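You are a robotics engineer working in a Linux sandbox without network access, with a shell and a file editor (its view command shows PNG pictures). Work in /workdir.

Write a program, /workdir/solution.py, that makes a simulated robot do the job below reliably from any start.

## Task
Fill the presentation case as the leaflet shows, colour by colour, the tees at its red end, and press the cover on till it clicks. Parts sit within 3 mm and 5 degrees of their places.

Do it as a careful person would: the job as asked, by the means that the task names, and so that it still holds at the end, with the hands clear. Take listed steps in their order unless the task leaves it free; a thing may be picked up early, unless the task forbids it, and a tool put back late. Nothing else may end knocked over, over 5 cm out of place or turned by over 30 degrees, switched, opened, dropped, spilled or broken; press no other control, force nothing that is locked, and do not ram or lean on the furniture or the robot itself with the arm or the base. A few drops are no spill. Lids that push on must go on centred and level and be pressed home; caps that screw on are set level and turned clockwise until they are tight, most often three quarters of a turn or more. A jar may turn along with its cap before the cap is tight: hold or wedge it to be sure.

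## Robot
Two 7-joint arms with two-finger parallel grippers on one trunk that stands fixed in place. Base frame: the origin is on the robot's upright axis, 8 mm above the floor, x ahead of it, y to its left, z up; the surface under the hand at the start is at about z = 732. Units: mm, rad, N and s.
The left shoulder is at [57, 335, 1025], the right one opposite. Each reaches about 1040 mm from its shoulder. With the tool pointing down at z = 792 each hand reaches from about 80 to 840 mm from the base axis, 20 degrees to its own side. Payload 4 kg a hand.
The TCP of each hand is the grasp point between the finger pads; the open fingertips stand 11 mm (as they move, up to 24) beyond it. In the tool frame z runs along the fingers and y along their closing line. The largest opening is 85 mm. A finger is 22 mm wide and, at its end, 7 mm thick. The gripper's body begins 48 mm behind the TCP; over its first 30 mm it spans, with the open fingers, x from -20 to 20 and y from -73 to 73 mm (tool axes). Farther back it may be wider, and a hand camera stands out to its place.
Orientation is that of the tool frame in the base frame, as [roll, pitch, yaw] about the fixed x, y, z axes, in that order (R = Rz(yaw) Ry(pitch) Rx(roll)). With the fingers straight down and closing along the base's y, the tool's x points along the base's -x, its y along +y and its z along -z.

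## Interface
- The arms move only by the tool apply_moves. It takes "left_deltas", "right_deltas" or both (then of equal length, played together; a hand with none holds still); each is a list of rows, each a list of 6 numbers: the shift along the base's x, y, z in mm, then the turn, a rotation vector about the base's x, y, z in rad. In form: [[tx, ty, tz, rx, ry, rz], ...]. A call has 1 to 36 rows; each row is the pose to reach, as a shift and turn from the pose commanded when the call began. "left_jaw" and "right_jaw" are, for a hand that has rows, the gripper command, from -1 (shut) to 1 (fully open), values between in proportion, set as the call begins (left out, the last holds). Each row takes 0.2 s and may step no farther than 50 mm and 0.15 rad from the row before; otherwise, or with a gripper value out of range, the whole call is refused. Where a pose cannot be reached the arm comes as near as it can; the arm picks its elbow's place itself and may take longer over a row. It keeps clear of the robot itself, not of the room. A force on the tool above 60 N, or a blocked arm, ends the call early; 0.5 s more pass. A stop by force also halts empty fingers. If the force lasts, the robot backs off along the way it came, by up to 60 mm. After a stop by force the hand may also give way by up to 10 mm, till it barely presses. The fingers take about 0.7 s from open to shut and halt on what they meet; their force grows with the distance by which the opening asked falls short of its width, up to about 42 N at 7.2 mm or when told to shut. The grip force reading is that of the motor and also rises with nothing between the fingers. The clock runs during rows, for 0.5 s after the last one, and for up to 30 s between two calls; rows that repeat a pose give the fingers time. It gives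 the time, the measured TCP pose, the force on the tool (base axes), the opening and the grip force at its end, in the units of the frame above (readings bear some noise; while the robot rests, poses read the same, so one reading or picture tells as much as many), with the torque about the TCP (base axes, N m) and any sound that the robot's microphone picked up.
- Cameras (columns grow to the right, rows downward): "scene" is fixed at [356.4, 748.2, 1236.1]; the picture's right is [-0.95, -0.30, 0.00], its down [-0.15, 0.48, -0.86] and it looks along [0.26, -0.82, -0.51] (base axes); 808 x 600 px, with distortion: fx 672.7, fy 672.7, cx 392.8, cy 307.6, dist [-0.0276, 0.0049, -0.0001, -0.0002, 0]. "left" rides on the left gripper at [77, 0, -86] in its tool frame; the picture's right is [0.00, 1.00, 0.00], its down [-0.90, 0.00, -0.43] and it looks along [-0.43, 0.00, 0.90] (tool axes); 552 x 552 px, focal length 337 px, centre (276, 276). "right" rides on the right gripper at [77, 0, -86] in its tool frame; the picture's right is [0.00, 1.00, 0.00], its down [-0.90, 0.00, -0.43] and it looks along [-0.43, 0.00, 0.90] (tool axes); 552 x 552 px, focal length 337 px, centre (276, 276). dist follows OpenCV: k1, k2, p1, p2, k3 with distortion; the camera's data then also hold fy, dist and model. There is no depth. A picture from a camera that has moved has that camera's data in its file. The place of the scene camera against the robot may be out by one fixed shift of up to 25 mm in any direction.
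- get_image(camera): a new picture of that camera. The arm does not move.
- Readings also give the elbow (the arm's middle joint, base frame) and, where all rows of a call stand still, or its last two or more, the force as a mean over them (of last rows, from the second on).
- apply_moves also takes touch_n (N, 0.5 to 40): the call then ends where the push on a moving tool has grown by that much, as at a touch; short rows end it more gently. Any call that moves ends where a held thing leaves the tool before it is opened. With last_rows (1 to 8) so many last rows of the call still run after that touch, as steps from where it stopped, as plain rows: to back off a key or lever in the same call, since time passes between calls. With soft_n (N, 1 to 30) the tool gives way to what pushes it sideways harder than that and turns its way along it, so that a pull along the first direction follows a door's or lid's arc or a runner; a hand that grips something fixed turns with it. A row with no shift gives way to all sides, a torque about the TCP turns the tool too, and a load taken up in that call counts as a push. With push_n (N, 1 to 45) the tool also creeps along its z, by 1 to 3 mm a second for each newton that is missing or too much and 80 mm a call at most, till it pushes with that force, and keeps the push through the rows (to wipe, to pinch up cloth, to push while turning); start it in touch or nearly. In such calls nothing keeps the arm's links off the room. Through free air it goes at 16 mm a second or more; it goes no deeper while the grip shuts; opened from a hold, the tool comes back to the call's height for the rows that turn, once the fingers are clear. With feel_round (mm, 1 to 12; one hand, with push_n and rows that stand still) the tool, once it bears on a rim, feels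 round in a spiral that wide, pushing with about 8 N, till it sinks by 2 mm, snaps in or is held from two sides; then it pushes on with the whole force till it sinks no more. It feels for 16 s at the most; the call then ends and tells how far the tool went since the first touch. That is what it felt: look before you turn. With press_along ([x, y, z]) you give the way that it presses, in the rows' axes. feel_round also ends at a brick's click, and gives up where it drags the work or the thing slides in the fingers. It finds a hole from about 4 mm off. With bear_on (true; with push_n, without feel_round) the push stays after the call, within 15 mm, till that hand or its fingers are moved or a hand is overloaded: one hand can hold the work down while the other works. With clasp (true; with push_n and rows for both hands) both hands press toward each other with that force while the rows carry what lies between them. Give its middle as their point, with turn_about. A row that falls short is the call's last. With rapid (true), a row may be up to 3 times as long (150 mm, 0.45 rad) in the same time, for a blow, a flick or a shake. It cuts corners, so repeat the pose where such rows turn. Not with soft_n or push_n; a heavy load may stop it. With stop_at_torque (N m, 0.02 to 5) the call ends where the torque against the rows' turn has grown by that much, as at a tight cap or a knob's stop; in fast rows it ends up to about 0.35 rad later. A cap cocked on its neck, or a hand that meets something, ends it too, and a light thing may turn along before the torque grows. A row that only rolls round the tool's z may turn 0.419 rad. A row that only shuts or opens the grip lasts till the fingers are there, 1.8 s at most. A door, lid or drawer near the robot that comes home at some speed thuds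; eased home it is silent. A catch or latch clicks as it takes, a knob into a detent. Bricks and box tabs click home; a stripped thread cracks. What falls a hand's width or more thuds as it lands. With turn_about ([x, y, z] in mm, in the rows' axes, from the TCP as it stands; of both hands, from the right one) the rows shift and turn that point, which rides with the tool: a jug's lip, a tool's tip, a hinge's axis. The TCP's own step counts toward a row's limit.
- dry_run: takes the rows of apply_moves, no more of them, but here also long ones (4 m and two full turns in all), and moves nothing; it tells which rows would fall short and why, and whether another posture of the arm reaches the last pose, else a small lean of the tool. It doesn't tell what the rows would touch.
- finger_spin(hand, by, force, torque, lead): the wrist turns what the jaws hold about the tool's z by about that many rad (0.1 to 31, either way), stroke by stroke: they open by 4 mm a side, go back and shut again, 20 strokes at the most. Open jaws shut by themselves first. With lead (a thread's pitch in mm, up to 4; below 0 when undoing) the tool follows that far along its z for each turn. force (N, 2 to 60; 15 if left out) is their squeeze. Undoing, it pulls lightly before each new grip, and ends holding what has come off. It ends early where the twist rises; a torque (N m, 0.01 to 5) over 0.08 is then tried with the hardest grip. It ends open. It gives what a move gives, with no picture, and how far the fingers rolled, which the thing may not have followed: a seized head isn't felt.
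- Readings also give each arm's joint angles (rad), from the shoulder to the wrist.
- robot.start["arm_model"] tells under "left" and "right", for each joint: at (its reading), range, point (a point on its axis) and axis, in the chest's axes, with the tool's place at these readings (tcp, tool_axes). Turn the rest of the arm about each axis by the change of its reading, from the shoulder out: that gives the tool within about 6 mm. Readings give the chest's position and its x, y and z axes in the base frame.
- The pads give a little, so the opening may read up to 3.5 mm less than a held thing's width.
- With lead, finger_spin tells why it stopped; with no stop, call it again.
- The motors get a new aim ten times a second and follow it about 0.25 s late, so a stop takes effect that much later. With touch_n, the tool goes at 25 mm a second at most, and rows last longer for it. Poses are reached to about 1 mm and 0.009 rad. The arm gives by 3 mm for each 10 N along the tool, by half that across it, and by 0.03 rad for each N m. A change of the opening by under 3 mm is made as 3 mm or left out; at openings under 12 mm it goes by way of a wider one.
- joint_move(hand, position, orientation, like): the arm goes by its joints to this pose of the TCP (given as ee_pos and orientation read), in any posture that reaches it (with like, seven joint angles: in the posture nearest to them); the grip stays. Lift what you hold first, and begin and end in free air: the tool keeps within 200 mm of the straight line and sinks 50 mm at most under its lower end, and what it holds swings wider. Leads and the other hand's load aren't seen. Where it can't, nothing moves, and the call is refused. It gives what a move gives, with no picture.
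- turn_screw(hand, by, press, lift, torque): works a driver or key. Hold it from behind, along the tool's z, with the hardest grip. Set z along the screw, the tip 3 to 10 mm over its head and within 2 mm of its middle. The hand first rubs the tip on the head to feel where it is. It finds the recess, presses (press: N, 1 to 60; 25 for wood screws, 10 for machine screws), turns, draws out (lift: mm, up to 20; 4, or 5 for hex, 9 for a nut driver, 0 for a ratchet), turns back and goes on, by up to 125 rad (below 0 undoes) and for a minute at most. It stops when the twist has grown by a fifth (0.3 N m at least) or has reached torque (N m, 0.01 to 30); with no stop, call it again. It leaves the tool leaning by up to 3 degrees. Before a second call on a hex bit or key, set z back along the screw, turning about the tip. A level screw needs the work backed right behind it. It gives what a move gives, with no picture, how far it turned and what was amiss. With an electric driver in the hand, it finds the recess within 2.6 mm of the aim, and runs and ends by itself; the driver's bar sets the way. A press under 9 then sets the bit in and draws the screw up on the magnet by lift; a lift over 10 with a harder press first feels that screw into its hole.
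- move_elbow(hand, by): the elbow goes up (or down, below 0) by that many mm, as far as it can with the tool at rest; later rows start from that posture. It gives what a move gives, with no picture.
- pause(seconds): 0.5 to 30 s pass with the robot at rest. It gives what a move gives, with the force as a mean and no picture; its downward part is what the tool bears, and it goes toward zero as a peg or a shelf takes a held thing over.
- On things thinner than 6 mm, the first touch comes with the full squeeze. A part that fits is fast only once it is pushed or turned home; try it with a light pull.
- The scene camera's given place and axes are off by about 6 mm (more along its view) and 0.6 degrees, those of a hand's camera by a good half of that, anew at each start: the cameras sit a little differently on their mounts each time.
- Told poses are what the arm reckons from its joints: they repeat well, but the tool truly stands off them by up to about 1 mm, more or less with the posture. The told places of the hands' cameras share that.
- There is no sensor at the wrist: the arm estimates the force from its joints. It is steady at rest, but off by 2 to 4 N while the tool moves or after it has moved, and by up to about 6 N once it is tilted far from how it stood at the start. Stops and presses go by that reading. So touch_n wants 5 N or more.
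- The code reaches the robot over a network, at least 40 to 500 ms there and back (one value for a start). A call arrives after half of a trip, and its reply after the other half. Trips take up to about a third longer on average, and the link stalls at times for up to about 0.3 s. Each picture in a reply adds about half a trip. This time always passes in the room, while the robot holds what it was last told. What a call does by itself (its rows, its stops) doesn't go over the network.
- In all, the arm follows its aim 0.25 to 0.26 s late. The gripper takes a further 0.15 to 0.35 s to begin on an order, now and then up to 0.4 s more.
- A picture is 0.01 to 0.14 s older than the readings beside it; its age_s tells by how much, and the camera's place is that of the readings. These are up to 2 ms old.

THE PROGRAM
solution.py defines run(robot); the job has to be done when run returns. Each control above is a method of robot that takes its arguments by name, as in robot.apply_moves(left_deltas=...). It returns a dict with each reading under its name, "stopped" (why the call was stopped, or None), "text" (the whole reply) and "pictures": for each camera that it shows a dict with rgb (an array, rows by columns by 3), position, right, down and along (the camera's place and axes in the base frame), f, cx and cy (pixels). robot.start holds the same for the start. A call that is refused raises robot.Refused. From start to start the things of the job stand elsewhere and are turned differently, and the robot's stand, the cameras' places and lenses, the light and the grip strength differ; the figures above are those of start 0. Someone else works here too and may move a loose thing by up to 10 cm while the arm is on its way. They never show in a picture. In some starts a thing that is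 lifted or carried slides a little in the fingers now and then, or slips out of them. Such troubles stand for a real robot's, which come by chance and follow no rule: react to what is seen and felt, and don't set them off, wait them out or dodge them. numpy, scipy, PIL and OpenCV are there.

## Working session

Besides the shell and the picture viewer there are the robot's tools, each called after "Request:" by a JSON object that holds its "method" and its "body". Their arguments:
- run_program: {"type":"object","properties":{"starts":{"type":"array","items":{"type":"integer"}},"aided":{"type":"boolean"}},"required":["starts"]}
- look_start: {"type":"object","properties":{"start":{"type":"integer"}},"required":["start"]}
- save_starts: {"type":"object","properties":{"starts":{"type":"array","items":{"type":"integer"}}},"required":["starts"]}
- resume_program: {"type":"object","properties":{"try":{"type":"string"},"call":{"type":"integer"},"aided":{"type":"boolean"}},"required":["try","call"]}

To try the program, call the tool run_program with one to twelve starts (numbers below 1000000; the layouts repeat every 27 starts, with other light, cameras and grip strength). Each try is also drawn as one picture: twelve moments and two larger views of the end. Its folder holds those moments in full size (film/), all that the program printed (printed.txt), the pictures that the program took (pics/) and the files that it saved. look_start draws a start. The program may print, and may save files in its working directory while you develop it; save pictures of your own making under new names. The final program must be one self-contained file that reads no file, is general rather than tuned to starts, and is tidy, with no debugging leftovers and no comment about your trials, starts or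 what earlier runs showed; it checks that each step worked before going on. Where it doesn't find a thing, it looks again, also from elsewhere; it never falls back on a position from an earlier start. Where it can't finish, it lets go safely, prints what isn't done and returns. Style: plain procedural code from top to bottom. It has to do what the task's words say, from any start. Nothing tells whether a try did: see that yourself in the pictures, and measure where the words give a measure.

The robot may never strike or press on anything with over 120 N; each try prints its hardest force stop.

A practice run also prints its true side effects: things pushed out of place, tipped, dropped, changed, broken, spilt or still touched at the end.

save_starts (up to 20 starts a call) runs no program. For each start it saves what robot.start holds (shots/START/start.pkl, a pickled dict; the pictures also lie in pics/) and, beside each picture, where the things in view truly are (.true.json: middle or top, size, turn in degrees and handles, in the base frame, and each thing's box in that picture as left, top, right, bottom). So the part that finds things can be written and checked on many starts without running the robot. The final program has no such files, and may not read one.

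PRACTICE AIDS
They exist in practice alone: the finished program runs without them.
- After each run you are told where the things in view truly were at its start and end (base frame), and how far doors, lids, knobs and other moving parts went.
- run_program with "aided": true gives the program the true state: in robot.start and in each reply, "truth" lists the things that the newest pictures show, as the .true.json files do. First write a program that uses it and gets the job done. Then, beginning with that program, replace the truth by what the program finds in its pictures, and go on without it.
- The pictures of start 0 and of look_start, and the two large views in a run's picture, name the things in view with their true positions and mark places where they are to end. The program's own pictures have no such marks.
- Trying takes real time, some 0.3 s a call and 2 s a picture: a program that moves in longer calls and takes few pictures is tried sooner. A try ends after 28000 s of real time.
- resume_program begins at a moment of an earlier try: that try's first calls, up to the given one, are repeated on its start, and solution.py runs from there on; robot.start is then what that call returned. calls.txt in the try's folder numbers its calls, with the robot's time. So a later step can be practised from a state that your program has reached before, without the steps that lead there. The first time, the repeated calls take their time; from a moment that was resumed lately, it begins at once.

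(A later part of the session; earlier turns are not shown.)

View /workdir/start0/pics/000_scene.png

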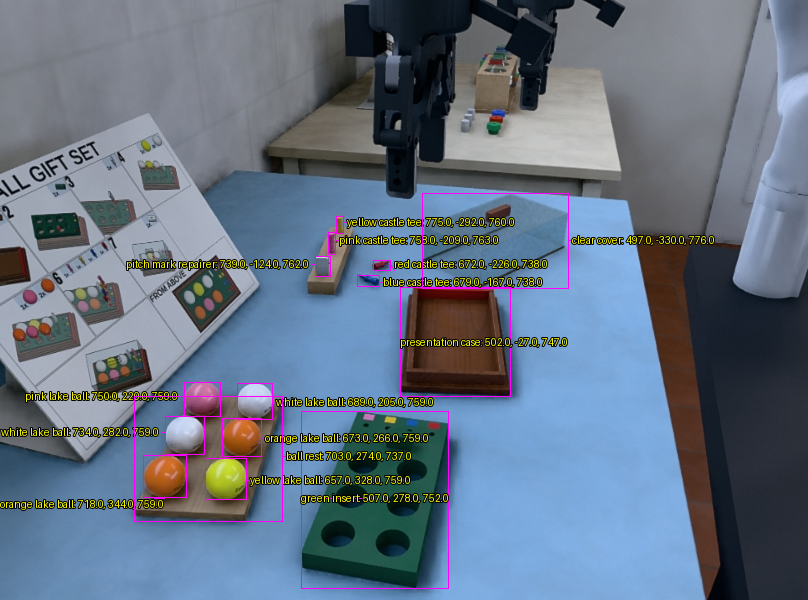

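Request:
{"method": "run_program", "body": {"starts": [200,201,202,203,204,205,206,207,208,209,210,211]}}

```text
start 200: the program ran to its end; ended at 733 s after 322 calls; force stops 0; side effects: none; picture: runs/031_start200/film.png
truly, at the start (base frame, mm): presentation case middle [549.0, 48.0, 762.0], turned 112.0 degrees; green insert middle [578.0, 342.0, 768.0], turned -100.0 degrees; white lake ball middle [775.0, 343.0, 774.0], turned 73.0 degrees; yellow lake ball middle [706.0, 405.0, 774.0], turned 69.0 degrees; white lake ball middle [708.0, 279.0, 774.0], turned 77.0 degrees; orange lake ball middle [708.0, 342.0, 774.0], turned 73.0 degrees; pink lake ball middle [775.0, 280.0, 774.0], turned 81.0 degrees; orange lake ball middle [773.0, 406.0, 774.0], turned 64.0 degrees; pitch mark repairer middle [819.0, -5.0, 777.0], turned -101.0 degrees; red castle tee middle [647.0, -276.0, 754.0], turned 176.0 degrees; blue castle tee middle [701.0, -58.0, 754.0], turned 5.0 degrees; yellow castle tee middle [789.0, -168.0, 775.0], turned -101.0 degrees; pink castle tee middle [804.0, -87.0, 778.0], turned -101.0 degrees; clear cover middle [523.0, -229.0, 791.0], turned 79.0 degrees; tee block middle [804.0, -87.0, 760.0], turned -101.0 degrees; ball rest middle [741.0, 343.0, 753.0], turned -89.0 degrees
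truly, at the end (base frame, mm): presentation case middle [547.0, 51.0, 762.0], turned 112.0 degrees; green insert middle [548.0, 50.0, 779.0], turned 112.0 degrees; white lake ball middle [517.0, 60.0, 793.0], turned 25.0 degrees; yellow lake ball middle [534.0, 17.0, 793.0], turned 22.0 degrees; white lake ball middle [552.0, -26.0, 793.0], turned 39.0 degrees; orange lake ball middle [598.0, -8.0, 793.0], turned 124.0 degrees; pink lake ball middle [581.0, 36.0, 793.0], turned 4.0 degrees; orange lake ball middle [563.0, 79.0, 793.0], turned 26.0 degrees; pitch mark repairer middle [496.0, 86.0, 787.0], turned -68.0 degrees; red castle tee middle [553.0, 137.0, 779.0], turned 107.0 degrees; blue castle tee middle [529.0, 128.0, 782.0], turned 22.0 degrees; yellow castle tee middle [507.0, 118.0, 785.0], turned -28.0 degrees; pink castle tee middle [485.0, 109.0, 788.0], turned -157.0 degrees; clear cover middle [547.0, 51.0, 802.0], turned 112.0 degrees
Trying again: the fingers missed the blue tee
The case is filled and its cover has clicked home.

start 201: the program ran to its end; ended at 760 s after 319 calls; force stops 0; side effects: none; picture: runs/031_start201/film.png
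truly, at the start (base frame, mm): presentation case middle [533.0, 5.0, 762.0], turned 15.0 degrees; green insert middle [487.0, 230.0, 767.0], turned -143.0 degrees; white lake ball middle [735.0, 301.0, 774.0], turned 74.0 degrees; yellow lake ball middle [669.0, 362.0, 774.0], turned 68.0 degrees; white lake ball middle [673.0, 235.0, 774.0], turned 81.0 degrees; orange lake ball middle [670.0, 298.0, 774.0], turned 74.0 degrees; pink lake ball middle [737.0, 237.0, 774.0], turned 65.0 degrees; orange lake ball middle [733.0, 364.0, 774.0], turned 80.0 degrees; pitch mark repairer middle [705.0, -124.0, 777.0], turned -90.0 degrees; red castle tee middle [742.0, -150.0, 753.0], turned -179.0 degrees; blue castle tee middle [753.0, -4.0, 753.0], turned -111.0 degrees; yellow castle tee middle [704.0, -298.0, 775.0], turned -90.0 degrees; pink castle tee middle [704.0, -212.0, 778.0], turned -90.0 degrees; clear cover middle [455.0, -210.0, 791.0], turned 167.0 degrees; ball rest middle [703.0, 299.0, 752.0], turned -88.0 degrees; tee block middle [704.0, -211.0, 759.0], turned -90.0 degrees
truly, at the end (base frame, mm): presentation case middle [534.0, 6.0, 762.0], turned 15.0 degrees; green insert middle [533.0, 5.0, 779.0], turned 15.0 degrees; white lake ball middle [548.0, 36.0, 793.0], turned 28.0 degrees; yellow lake ball middle [500.0, 23.0, 793.0], turned 12.0 degrees; white lake ball middle [453.0, 11.0, 793.0], turned 36.0 degrees; orange lake ball middle [467.0, -40.0, 793.0], turned 39.0 degrees; pink lake ball middle [514.0, -28.0, 793.0], turned 101.0 degrees; orange lake ball middle [561.0, -15.0, 793.0], turned 35.0 degrees; pitch mark repairer middle [577.0, 54.0, 787.0], turned 15.0 degrees; red castle tee middle [623.0, -12.0, 779.0], turned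 -5.0 degrees; blue castle tee middle [615.0, 13.0, 782.0], turned 105.0 degrees; yellow castle tee middle [610.0, 38.0, 785.0], turned -95.0 degrees; pink castle tee middle [604.0, 63.0, 788.0], turned -84.0 degrees; clear cover middle [534.0, 6.0, 803.0], turned -165.0 degrees; ball rest middle [703.0, 299.0, 752.0], turned -88.0 degrees
Trying again: the insert has left the fingers
The case is filled and its cover has clicked home.

start 202: the program ran to its end; ended at 718 s after 294 calls; force stops 0; side effects: none; picture: runs/031_start202/film.png
truly, at the start (base frame, mm): presentation case middle [525.0, -66.0, 752.0], turned -75.0 degrees; green insert middle [710.0, 6.0, 758.0], turned -91.0 degrees; white lake ball middle [697.0, 250.0, 765.0], turned 41.0 degrees; yellow lake ball middle [674.0, 339.0, 765.0], turned 37.0 degrees; white lake ball middle [608.0, 229.0, 765.0], turned 45.0 degrees; orange lake ball middle [640.0, 284.0, 765.0], turned 41.0 degrees; pink lake ball middle [663.0, 195.0, 765.0], turned 41.0 degrees; orange lake ball middle [730.0, 304.0, 765.0], turned 41.0 degrees; pitch mark repairer middle [753.0, -243.0, 768.0], turned -92.0 degrees; red castle tee middle [708.0, -230.0, 743.0], turned 168.0 degrees; blue castle tee middle [814.0, -127.0, 743.0], turned 142.0 degrees; yellow castle tee middle [748.0, -415.0, 766.0], turned -92.0 degrees; pink castle tee middle [751.0, -330.0, 769.0], turned -92.0 degrees; clear cover middle [542.0, -319.0, 782.0], turned 163.0 degrees; ball rest middle [669.0, 267.0, 743.0], turned -121.0 degrees; tee block middle [751.0, -330.0, 749.0], turned -92.0 degrees
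truly, at the end (base frame, mm): presentation case middle [527.0, -66.0, 752.0], turned -75.0 degrees; green insert middle [528.0, -65.0, 770.0], turned -75.0 degrees; white lake ball middle [559.0, -78.0, 784.0], turned 16.0 degrees; yellow lake ball middle [546.0, -32.0, 784.0], turned 3.0 degrees; white lake ball middle [533.0, 15.0, 784.0], turned 30.0 degrees; orange lake ball middle [483.0, 1.0, 784.0], turned 5.0 degrees; pink lake ball middle [496.0, -45.0, 784.0], turned -14.0 degrees; orange lake ball middle [508.0, -92.0, 784.0], turned 65.0 degrees; pitch mark repairer middle [578.0, -107.0, 777.0], turned -75.0 degrees; red castle tee middle [513.0, -154.0, 770.0], turned 83.0 degrees; blue castle tee middle [537.0, -146.0, 772.0], turned 1.0 degrees; yellow castle tee middle [562.0, -140.0, 775.0], turned 15.0 degrees; pink castle tee middle [585.0, -134.0, 778.0], turned -25.0 degrees; clear cover middle [527.0, -66.0, 793.0], turned 105.0 degrees; ball rest middle [668.0, 267.0, 743.0], turned -121.0 degrees
The case is filled and its cover has clicked home.

start 203: the program ran to its end; ended at 897 s after 365 calls; force stops 0; side effects: none; picture: runs/031_start203/film.png
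truly, at the start (base frame, mm): presentation case middle [591.0, -21.0, 745.0], turned 2.0 degrees; green insert middle [531.0, 280.0, 750.0], turned -95.0 degrees; white lake ball middle [730.0, 178.0, 757.0], turned 77.0 degrees; yellow lake ball middle [656.0, 237.0, 757.0], turned 74.0 degrees; white lake ball middle [668.0, 107.0, 757.0], turned 82.0 degrees; orange lake ball middle [663.0, 172.0, 757.0], turned 77.0 degrees; pink lake ball middle [735.0, 113.0, 757.0], turned 77.0 degrees; orange lake ball middle [723.0, 243.0, 757.0], turned 77.0 degrees; pitch mark repairer middle [677.0, -255.0, 760.0], turned -85.0 degrees; red castle tee middle [758.0, -248.0, 736.0], turned 0.0 degrees; blue castle tee middle [704.0, -227.0, 736.0], turned 55.0 degrees; yellow castle tee middle [691.0, -429.0, 758.0], turned -85.0 degrees; pink castle tee middle [684.0, -343.0, 761.0], turned -85.0 degrees; clear cover middle [513.0, -316.0, 774.0], turned 94.0 degrees; ball rest middle [696.0, 175.0, 735.0], turned -85.0 degrees; tee block middle [684.0, -342.0, 742.0], turned -85.0 degrees
truly, at the end (base frame, mm): presentation case middle [594.0, -19.0, 745.0], turned 1.0 degrees; green insert middle [594.0, -19.0, 762.0], turned 2.0 degrees; white lake ball middle [615.0, 8.0, 776.0], turned 109.0 degrees; yellow lake ball middle [566.0, 6.0, 776.0], turned 26.0 degrees; white lake ball middle [517.0, 5.0, 776.0], turned 83.0 degrees; orange lake ball middle [519.0, -48.0, 776.0], turned 9.0 degrees; pink lake ball middle [568.0, -47.0, 776.0], turned 49.0 degrees; orange lake ball middle [616.0, -45.0, 776.0], turned 40.0 degrees; pitch mark repairer middle [647.0, 19.0, 770.0], turned 2.0 degrees; red castle tee middle [677.0, -54.0, 762.0], turned -148.0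 degrees; blue castle tee middle [676.0, -29.0, 765.0], turned 93.0 degrees; yellow castle tee middle [675.0, -4.0, 768.0], turned 12.0 degrees; pink castle tee middle [675.0, 22.0, 771.0], turned -65.0 degrees; clear cover middle [594.0, -19.0, 786.0], turned -179.0 degrees; tee block middle [684.0, -342.0, 742.0], turned -85.0 degrees
Trying again: the pink tee didn't go home
Trying again: the cover has left the fingers
Trying again: the cover is not where it was
The case is filled and its cover has clicked home.

start 204: the program ran to its end; ended at 629 s after 294 calls; force stops 0; side effects: none; picture: runs/031_start204/film.png
truly, at the start (base frame, mm): presentation case middle [544.0, -26.0, 751.0], turned -158.0 degrees; green insert middle [476.0, 257.0, 757.0], turned 97.0 degrees; white lake ball middle [761.0, 213.0, 763.0], turned 77.0 degrees; yellow lake ball middle [688.0, 272.0, 763.0], turned 72.0 degrees; white lake ball middle [700.0, 142.0, 763.0], turned 82.0 degrees; orange lake ball middle [694.0, 207.0, 763.0], turned 77.0 degrees; pink lake ball middle [767.0, 148.0, 763.0], turned 81.0 degrees; orange lake ball middle [755.0, 278.0, 763.0], turned 73.0 degrees; pitch mark repairer middle [774.0, -204.0, 767.0], turned -82.0 degrees; red castle tee middle [716.0, -261.0, 743.0], turned 0.0 degrees; blue castle tee middle [763.0, -103.0, 743.0], turned -140.0 degrees; yellow castle tee middle [798.0, -371.0, 765.0], turned -82.0 degrees; pink castle tee middle [786.0, -288.0, 768.0], turned -82.0 degrees; clear cover middle [530.0, -302.0, 780.0], turned -128.0 degrees; ball rest middle [727.0, 210.0, 742.0], turned -85.0 degrees; tee block middle [786.0, -288.0, 749.0], turned -82.0 degrees
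truly, at the end (base frame, mm): presentation case middle [544.0, -25.0, 751.0], turned -158.0 degrees; green insert middle [545.0, -25.0, 769.0], turned -158.0 degrees; white lake ball middle [535.0, -57.0, 782.0], turned 39.0 degrees; yellow lake ball middle [579.0, -40.0, 782.0], turned 34.0 degrees; white lake ball middle [624.0, -22.0, 782.0], turned 64.0 degrees; orange lake ball middle [605.0, 26.0, 782.0], turned 49.0 degrees; pink lake ball middle [560.0, 8.0, 782.0], turned 134.0 degrees; orange lake ball middle [516.0, -9.0, 782.0], turned 53.0 degrees; pitch mark repairer middle [509.0, -79.0, 776.0], turned 22.0 degrees; red castle tee middle [457.0, -21.0, 769.0], turned 32.0 degrees; blue castle tee middle [466.0, -43.0, 771.0], turned -69.0 degrees; yellow castle tee middle [476.0, -67.0, 774.0], turned -107.0 degrees; pink castle tee middle [485.0, -89.0, 777.0], turned -17.0 degrees; clear cover middle [544.0, -25.0, 792.0], turned -158.0 degrees
The case is filled and its cover has clicked home.

start 205: the program ran to its end; ended at 810 s after 339 calls; force stops 0; side effects: none; picture: runs/031_start205/film.png
truly, at the start (base frame, mm): presentation case middle [501.0, 69.0, 756.0], turned -175.0 degrees; green insert middle [403.0, 256.0, 762.0], turned -147.0 degrees; white lake ball middle [757.0, 316.0, 768.0], turned 70.0 degrees; yellow lake ball middle [692.0, 381.0, 768.0], turned 62.0 degrees; white lake ball middle [688.0, 256.0, 768.0], turned 78.0 degrees; orange lake ball middle [690.0, 319.0, 768.0], turned 70.0 degrees; pink lake ball middle [755.0, 254.0, 768.0], turned 78.0 degrees; orange lake ball middle [759.0, 379.0, 768.0], turned 63.0 degrees; pitch mark repairer middle [728.0, -120.0, 771.0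], turned -88.0 degrees; red castle tee middle [861.0, -219.0, 747.0], turned 29.0 degrees; blue castle tee middle [743.0, 0.0, 747.0], turned -96.0 degrees; yellow castle tee middle [734.0, -290.0, 769.0], turned -88.0 degrees; pink castle tee middle [731.0, -206.0, 772.0], turned -88.0 degrees; clear cover middle [575.0, -245.0, 785.0], turned 122.0 degrees; tee block middle [731.0, -205.0, 753.0], turned -88.0 degrees
truly, at the end (base frame, mm): presentation case middle [500.0, 69.0, 756.0], turned -175.0 degrees; green insert middle [501.0, 69.0, 773.0], turned -175.0 degrees; white lake ball middle [482.0, 41.0, 787.0], turned 15.0 degrees; yellow lake ball middle [530.0, 45.0, 787.0], turned 17.0 degrees; white lake ball middle [577.0, 49.0, 787.0], turned 53.0 degrees; orange lake ball middle [573.0, 100.0, 787.0], turned 36.0 degrees; pink lake ball middle [526.0, 96.0, 787.0], turned 92.0 degrees; orange lake ball middle [478.0, 93.0, 787.0], turned -112.0 degrees; pitch mark repairer middle [451.0, 29.0, 781.0], turned 5.0 degrees; red castle tee middle [419.0, 99.0, 773.0], turned 27.0 degrees; blue castle tee middle [420.0, 75.0, 776.0], turned 96.0 degrees; yellow castle tee middle [423.0, 50.0, 779.0], turned -115.0 degrees; pink castle tee middle [424.0, 25.0, 781.0], turned -45.0 degrees; clear cover middle [500.0, 69.0, 796.0], turned -175.0 degrees
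Trying again: the fingers missed the blue tee
The case is filled and its cover has clicked home.

start 206: the program ran to its end; ended at 811 s after 364 calls; force stops 0; side effects: none; picture: runs/031_start206/film.png
truly, at the start (base frame, mm): presentation case middle [636.0, 23.0, 764.0], turned 11.0 degrees; green insert middle [485.0, 292.0, 770.0], turned -9.0 degrees; white lake ball middle [762.0, 245.0, 776.0], turned 72.0 degrees; yellow lake ball middle [697.0, 311.0, 776.0], turned 71.0 degrees; white lake ball middle [697.0, 180.0, 776.0], turned 73.0 degrees; orange lake ball middle [697.0, 245.0, 776.0], turned 72.0 degrees; pink lake ball middle [762.0, 180.0, 776.0], turned 75.0 degrees; orange lake ball middle [763.0, 310.0, 776.0], turned 69.0 degrees; pitch mark repairer middle [741.0, -241.0, 779.0], turned -85.0 degrees; red castle tee middle [828.0, -329.0, 755.0], turned 13.0 degrees; blue castle tee middle [825.0, -197.0, 755.0], turned -58.0 degrees; yellow castle tee middle [755.0, -407.0, 777.0], turned -85.0 degrees; pink castle tee middle [748.0, -325.0, 780.0], turned -85.0 degrees; clear cover middle [536.0, -244.0, 793.0], turned -84.0 degrees; ball rest middle [730.0, 245.0, 755.0], turned -90.0 degrees
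truly, at the end (base frame, mm): presentation case middle [638.0, 25.0, 764.0], turned 11.0 degrees; green insert middle [637.0, 25.0, 781.0], turned 11.0 degrees; white lake ball middle [653.0, 54.0, 794.0], turned 43.0 degrees; yellow lake ball middle [607.0, 45.0, 794.0], turned 41.0 degrees; white lake ball middle [561.0, 36.0, 794.0], turned 54.0 degrees; orange lake ball middle [570.0, -13.0, 794.0], turned 42.0 degrees; pink lake ball middle [616.0, -5.0, 794.0], turned 115.0 degrees; orange lake ball middle [662.0, 4.0, 794.0], turned 29.0 degrees; pitch mark repairer middle [682.0, 69.0, 788.0], turned 10.0 degrees; red castle tee middle [722.0, 3.0, 781.0], turned 49.0 degrees; blue castle tee middle [717.0, 28.0, 784.0], turned -78.0 degrees; yellow castle tee middle [713.0, 52.0, 786.0], turned -68.0 degrees; pink castle tee middle [708.0, 76.0, 789.0], turned -179.0 degrees; clear cover middle [638.0, 25.0, 804.0], turned 10.0 degrees
Trying again: the red tee has left the fingers
Trying again: the red tee has left the fingers
The case is filled and its cover has clicked home.

start 207: the program ran to its end; ended at 704 s after 321 calls; force stops 0; side effects: none; picture: runs/031_start207/film.png
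truly, at the start (base frame, mm): presentation case middle [510.0, -105.0, 758.0], turned -32.0 degrees; green insert middle [438.0, 160.0, 763.0], turned 21.0 degrees; white lake ball middle [721.0, 279.0, 770.0], turned 65.0 degrees; yellow lake ball middle [661.0, 352.0, 770.0], turned 62.0 degrees; white lake ball middle [645.0, 223.0, 770.0], turned 68.0 degrees; orange lake ball middle [653.0, 288.0, 770.0], turned 65.0 degrees; pink lake ball middle [712.0, 215.0, 770.0], turned 67.0 degrees; orange lake ball middle [729.0, 344.0, 770.0], turned 63.0 degrees; pitch mark repairer middle [702.0, -216.0, 773.0], turned -83.0 degrees; red castle tee middle [791.0, -185.0, 749.0], turned -17.0 degrees; blue castle tee middle [756.0, -136.0, 749.0], turned -105.0 degrees; yellow castle tee middle [721.0, -380.0, 771.0], turned -83.0 degrees; pink castle tee middle [712.0, -299.0, 773.0], turned -83.0 degrees; clear cover middle [562.0, -364.0, 786.0], turned -178.0 degrees; ball rest middle [687.0, 283.0, 749.0], turned -97.0 degrees
truly, at the end (base frame, mm): presentation case middle [512.0, -104.0, 758.0], turned -31.0 degrees; green insert middle [512.0, -105.0, 774.0], turned -31.0 degrees; white lake ball middle [543.0, -94.0, 788.0], turned -6.0 degrees; yellow lake ball middle [503.0, -70.0, 788.0], turned 21.0 degrees; white lake ball middle [464.0, -46.0, 788.0], turned 36.0 degrees; orange lake ball middle [438.0, -88.0, 788.0], turned 13.0 degrees; pink lake ball middle [477.0, -112.0, 788.0], turned 67.0 degrees; orange lake ball middle [517.0, -137.0, 788.0], turned 1.0 degrees; pitch mark repairer middle [575.0, -102.0, 782.0], turned -32.0 degrees; red castle tee middle [560.0, -177.0, 774.0], turned 149.0 degrees; blue castle tee middle [573.0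, -155.0, 777.0], turned 58.0 degrees; yellow castle tee middle [585.0, -135.0, 780.0], turned 37.0 degrees; pink castle tee middle [598.0, -114.0, 783.0], turned -32.0 degrees; clear cover middle [512.0, -104.0, 797.0], turned -31.0 degrees; ball rest middle [687.0, 283.0, 749.0], turned -97.0 degrees
Trying again: the fingers missed the red tee
The case is filled and its cover has clicked home.

start 208: the program ran to its end; ended at 673 s after 277 calls; force stops 0; side effects: none; picture: runs/031_start208/film.png
truly, at the start (base frame, mm): presentation case middle [509.0, -37.0, 747.0], turned -145.0 degrees; green insert middle [346.0, 197.0, 752.0], turned -29.0 degrees; white lake ball middle [679.0, 228.0, 759.0], turned 73.0 degrees; yellow lake ball middle [613.0, 293.0, 759.0], turned 72.0 degrees; white lake ball middle [614.0, 162.0, 759.0], turned 74.0 degrees; orange lake ball middle [613.0, 228.0, 759.0], turned 73.0 degrees; pink lake ball middle [680.0, 163.0, 759.0], turned 74.0 degrees; orange lake ball middle [678.0, 294.0, 759.0], turned 71.0 degrees; pitch mark repairer middle [722.0, -230.0, 762.0], turned -79.0 degrees; red castle tee middle [746.0, -354.0, 754.0], turned -79.0 degrees; blue castle tee middle [615.0, -201.0, 738.0], turned -176.0 degrees; yellow castle tee middle [754.0, -394.0, 760.0], turned -79.0 degrees; pink castle tee middle [738.0, -313.0, 763.0], turned -79.0 degrees; clear cover middle [448.0, -306.0, 775.0], turned -12.0 degrees; tee block middle [738.0, -313.0, 744.0], turned -79.0 degrees; ball rest middle [646.0, 228.0, 737.0], turned -89.0 degrees
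truly, at the end (base frame, mm): presentation case middle [509.0, -39.0, 747.0], turned -144.0 degrees; green insert middle [509.0, -38.0, 763.0], turned -145.0 degrees; white lake ball middle [507.0, -70.0, 777.0], turned 57.0 degrees; yellow lake ball middle [545.0, -43.0, 777.0], turned 37.0 degrees; orange lake ball middle [554.0, 25.0, 777.0], turned 61.0 degrees; pink lake ball middle [516.0, -2.0, 777.0], turned 29.0 degrees; orange lake ball middle [478.0, -29.0, 777.0], turned 129.0 degrees; pitch mark repairer middle [488.0, -97.0, 771.0], turned -144.0 degrees; red castle tee middle [424.0, -53.0, 763.0], turned -65.0 degrees; blue castle tee middle [438.0, -74.0, 766.0], turned 124.0 degrees; yellow castle tee middle [452.0, -93.0, 769.0], turned -55.0 degrees; pink castle tee middle [466.0, -113.0, 772.0], turned 166.0 degrees; clear cover middle [509.0, -39.0, 787.0], turned 35.0 degrees
Trying again: the cover is not where it was
The case is filled and its cover has clicked home.

start 209: the program ran to its end; ended at 661 s after 299 calls; force stops 0; side effects: none; picture: runs/031_start209/film.png
truly, at the start (base frame, mm): presentation case middle [654.0, -80.0, 755.0], turned -64.0 degrees; green insert middle [421.0, 139.0, 760.0], turned 53.0 degrees; white lake ball middle [758.0, 170.0, 766.0], turned 72.0 degrees; yellow lake ball middle [694.0, 233.0, 766.0], turned 74.0 degrees; white lake ball middle [694.0, 105.0, 766.0], turned 71.0 degrees; orange lake ball middle [694.0, 169.0, 766.0], turned 73.0 degrees; pink lake ball middle [758.0, 105.0, 766.0], turned 74.0 degrees; orange lake ball middle [758.0, 234.0, 766.0], turned 70.0 degrees; pitch mark repairer middle [594.0, -321.0, 770.0], turned -87.0 degrees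; red castle tee middle [785.0, -395.0, 746.0], turned 170.0 degrees; blue castle tee middle [593.0, -252.0, 746.0], turned -83.0 degrees; yellow castle tee middle [601.0, -486.0, 768.0], turned -87.0 degrees; pink castle tee middle [598.0, -404.0, 771.0], turned -87.0 degrees; clear cover middle [375.0, -254.0, 783.0], turned 131.0 degrees; ball rest middle [726.0, 169.0, 746.0], turned -90.0 degrees; tee block middle [598.0, -404.0, 752.0], turned -87.0 degrees
truly, at the end (base frame, mm): presentation case middle [657.0, -79.0, 755.0], turned -65.0 degrees; green insert middle [658.0, -78.0, 772.0], turned -65.0 degrees; white lake ball middle [689.0, -86.0, 785.0], turned 130.0 degrees; yellow lake ball middle [669.0, -44.0, 785.0], turned 70.0 degrees; white lake ball middle [649.0, -2.0, 785.0], turned 57.0 degrees; orange lake ball middle [604.0, -24.0, 785.0], turned -140.0 degrees; pink lake ball middle [624.0, -66.0, 785.0], turned 61.0 degrees; orange lake ball middle [644.0, -107.0, 785.0], turned -125.0 degrees; pitch mark repairer middle [712.0, -110.0, 779.0], turned -65.0 degrees; red castle tee middle [659.0, -164.0, 772.0], turned -73.0 degrees; blue castle tee middle [681.0, -153.0, 774.0], turned 26.0 degrees; yellow castle tee middle [702.0, -143.0, 777.0], turned 3.0 degrees; pink castle tee middle [723.0, -133.0, 780.0], turned -104.0 degrees; clear cover middle [657.0, -79.0, 794.0], turned 115.0 degrees; tee block middle [598.0, -404.0, 752.0], turned -88.0 degrees
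The case is filled and its cover has clicked home.

start 210: the program ran to its end; ended at 788 s after 339 calls; force stops 0; side effects: none; picture: runs/031_start210/film.png
truly, at the start (base frame, mm): presentation case middle [447.0, -133.0, 750.0], turned -6.0 degrees; green insert middle [418.0, 117.0, 756.0], turned 34.0 degrees; white lake ball middle [716.0, 257.0, 763.0], turned 87.0 degrees; yellow lake ball middle [638.0, 303.0, 763.0], turned 88.0 degrees; white lake ball middle [672.0, 178.0, 763.0], turned 86.0 degrees; orange lake ball middle [655.0, 240.0, 763.0], turned 87.0 degrees; pink lake ball middle [733.0, 194.0, 763.0], turned 88.0 degrees; orange lake ball middle [699.0, 319.0, 763.0], turned 87.0 degrees; pitch mark repairer middle [684.0, -221.0, 766.0], turned -92.0 degrees; red castle tee middle [627.0, -357.0, 741.0], turned 50.0 degrees; blue castle tee middle [745.0, -226.0, 741.0], turned 75.0 degrees; yellow castle tee middle [678.0, -398.0, 764.0], turned -92.0 degrees; pink castle tee middle [681.0, -310.0, 767.0], turned -92.0 degrees; clear cover middle [461.0, -401.0, 780.0], turned -67.0 degrees; ball rest middle [685.0, 248.0, 740.0], turned -75.0 degrees; tee block middle [681.0, -310.0, 747.0], turned -92.0 degrees
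truly, at the end (base frame, mm): presentation case middle [448.0, -131.0, 750.0], turned -7.0 degrees; green insert middle [448.0, -132.0, 768.0], turned -7.0 degrees; white lake ball middle [473.0, -108.0, 782.0], turned 31.0 degrees; yellow lake ball middle [423.0, -102.0, 782.0], turned 30.0 degrees; white lake ball middle [374.0, -97.0, 782.0], turned 41.0 degrees; orange lake ball middle [367.0, -150.0, 782.0], turned 40.0 degrees; pink lake ball middle [417.0, -156.0, 782.0], turned 80.0 degrees; orange lake ball middle [467.0, -162.0, 782.0], turned 29.0 degrees; pitch mark repairer middle [508.0, -101.0, 776.0], turned -7.0 degrees; red castle tee middle [527.0, -181.0, 768.0], turned 99.0 degrees; blue castle tee middle [529.0, -155.0, 771.0], turned 12.0 degrees; yellow castle tee middle [533.0, -130.0, 774.0], turned 24.0 degrees; pink castle tee middle [536.0, -103.0, 777.0], turned -46.0 degrees; clear cover middle [448.0, -131.0, 793.0], turned -7.0 degrees; tee block middle [681.0, -310.0, 747.0], turned -92.0 degrees
Trying again: the fingers missed the insert
Trying again: the blue tee has left the fingers
The case is filled and its cover has clicked home.

start 211: the program ran to its end; ended at 707 s after 312 calls; force stops 0; side effects: none; picture: runs/031_start211/film.png
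truly, at the start (base frame, mm): presentation case middle [621.0, -42.0, 751.0], turned 16.0 degrees; green insert middle [503.0, 168.0, 757.0], turned 158.0 degrees; white lake ball middle [774.0, 242.0, 764.0], turned 73.0 degrees; yellow lake ball middle [709.0, 309.0, 764.0], turned 74.0 degrees; white lake ball middle [712.0, 174.0, 764.0], turned 73.0 degrees; orange lake ball middle [711.0, 241.0, 764.0], turned 73.0 degrees; pink lake ball middle [775.0, 175.0, 764.0], turned 73.0 degrees; orange lake ball middle [772.0, 310.0, 764.0], turned 74.0 degrees; pitch mark repairer middle [746.0, -229.0, 767.0], turned -84.0 degrees; red castle tee middle [834.0, -283.0, 742.0], turned 163.0 degrees; blue castle tee middle [809.0, -189.0, 742.0], turned -61.0 degrees; yellow castle tee middle [766.0, -402.0, 765.0], turned -84.0 degrees; pink castle tee middle [756.0, -316.0, 768.0], turned -84.0 degrees; clear cover middle [503.0, -314.0, 781.0], turned 9.0 degrees; tee block middle [756.0, -316.0, 748.0], turned -84.0 degrees
truly, at the end (base frame, mm): presentation case middle [621.0, -42.0, 751.0], turned 16.0 degrees; green insert middle [621.0, -41.0, 769.0], turned 16.0 degrees; white lake ball middle [634.0, -9.0, 783.0], turned 101.0 degrees; yellow lake ball middle [587.0, -23.0, 783.0], turned 31.0 degrees; white lake ball middle [540.0, -37.0, 783.0], turned -21.0 degrees; orange lake ball middle [555.0, -88.0, 783.0], turned 149.0 degrees; pink lake ball middle [602.0, -74.0, 783.0], turned 39.0 degrees; orange lake ball middle [649.0, -60.0, 783.0], turned 40.0 degrees; pitch mark repairer middle [663.0, 10.0, 776.0], turned 16.0 degrees; red castle tee middle [710.0, -55.0, 769.0], turned 33.0 degrees; blue castle tee middle [703.0, -31.0, 771.0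], turned 127.0 degrees; yellow castle tee middle [697.0, -6.0, 774.0], turned -65.0 degrees; pink castle tee middle [689.0, 19.0, 777.0], turned -43.0 degrees; clear cover middle [621.0, -42.0, 793.0], turned 16.0 degrees
Trying again: the blue tee has left the fingers
The case is filled and its cover has clicked home.
```

```bash
cd /workdir && ls runs | tail -20 && wc -l solution.py && md5sum solution.py && cat clean.sh && ls runs/031* | head -40
```

```text
029_start135
029_start136
029_start137
029_start138
030_start117
030_start123
030_start126
030_start135
031_start200
031_start201
031_start202
031_start203
031_start204
031_start205
031_start206
031_start207
031_start208
031_start209
031_start210
031_start211
1901 solution.py
fe30044dc5c25b650501ff1e3ef192a1  solution.py
cd /workdir; cat src/[a-p]_*.py | grep -v '^ *note(' | python3 -c "
import sys,re
s=sys.stdin.read()
s=re.sub(r'\n+(# -{20,})',r'\n\n\n\1',s); s=re.sub(r'\n{4,}',r'\n\n\n',s)
open('solution.py','w').write(s.rstrip()+'\n')"; python3 -m py_compile solution.py
runs/031_start200:
calls.txt
film
film.png
pics
printed.txt
solution.py

runs/031_start201:
calls.txt
film
film.png
pics
printed.txt
solution.py

runs/031_start202:
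calls.txt
film
film.png
pics
printed.txt
solution.py

runs/031_start203:
calls.txt
film
film.png
pics
printed.txt
solution.py

runs/031_start204:
calls.txt
film
film.png
pics
printed.txt
solution.py
```

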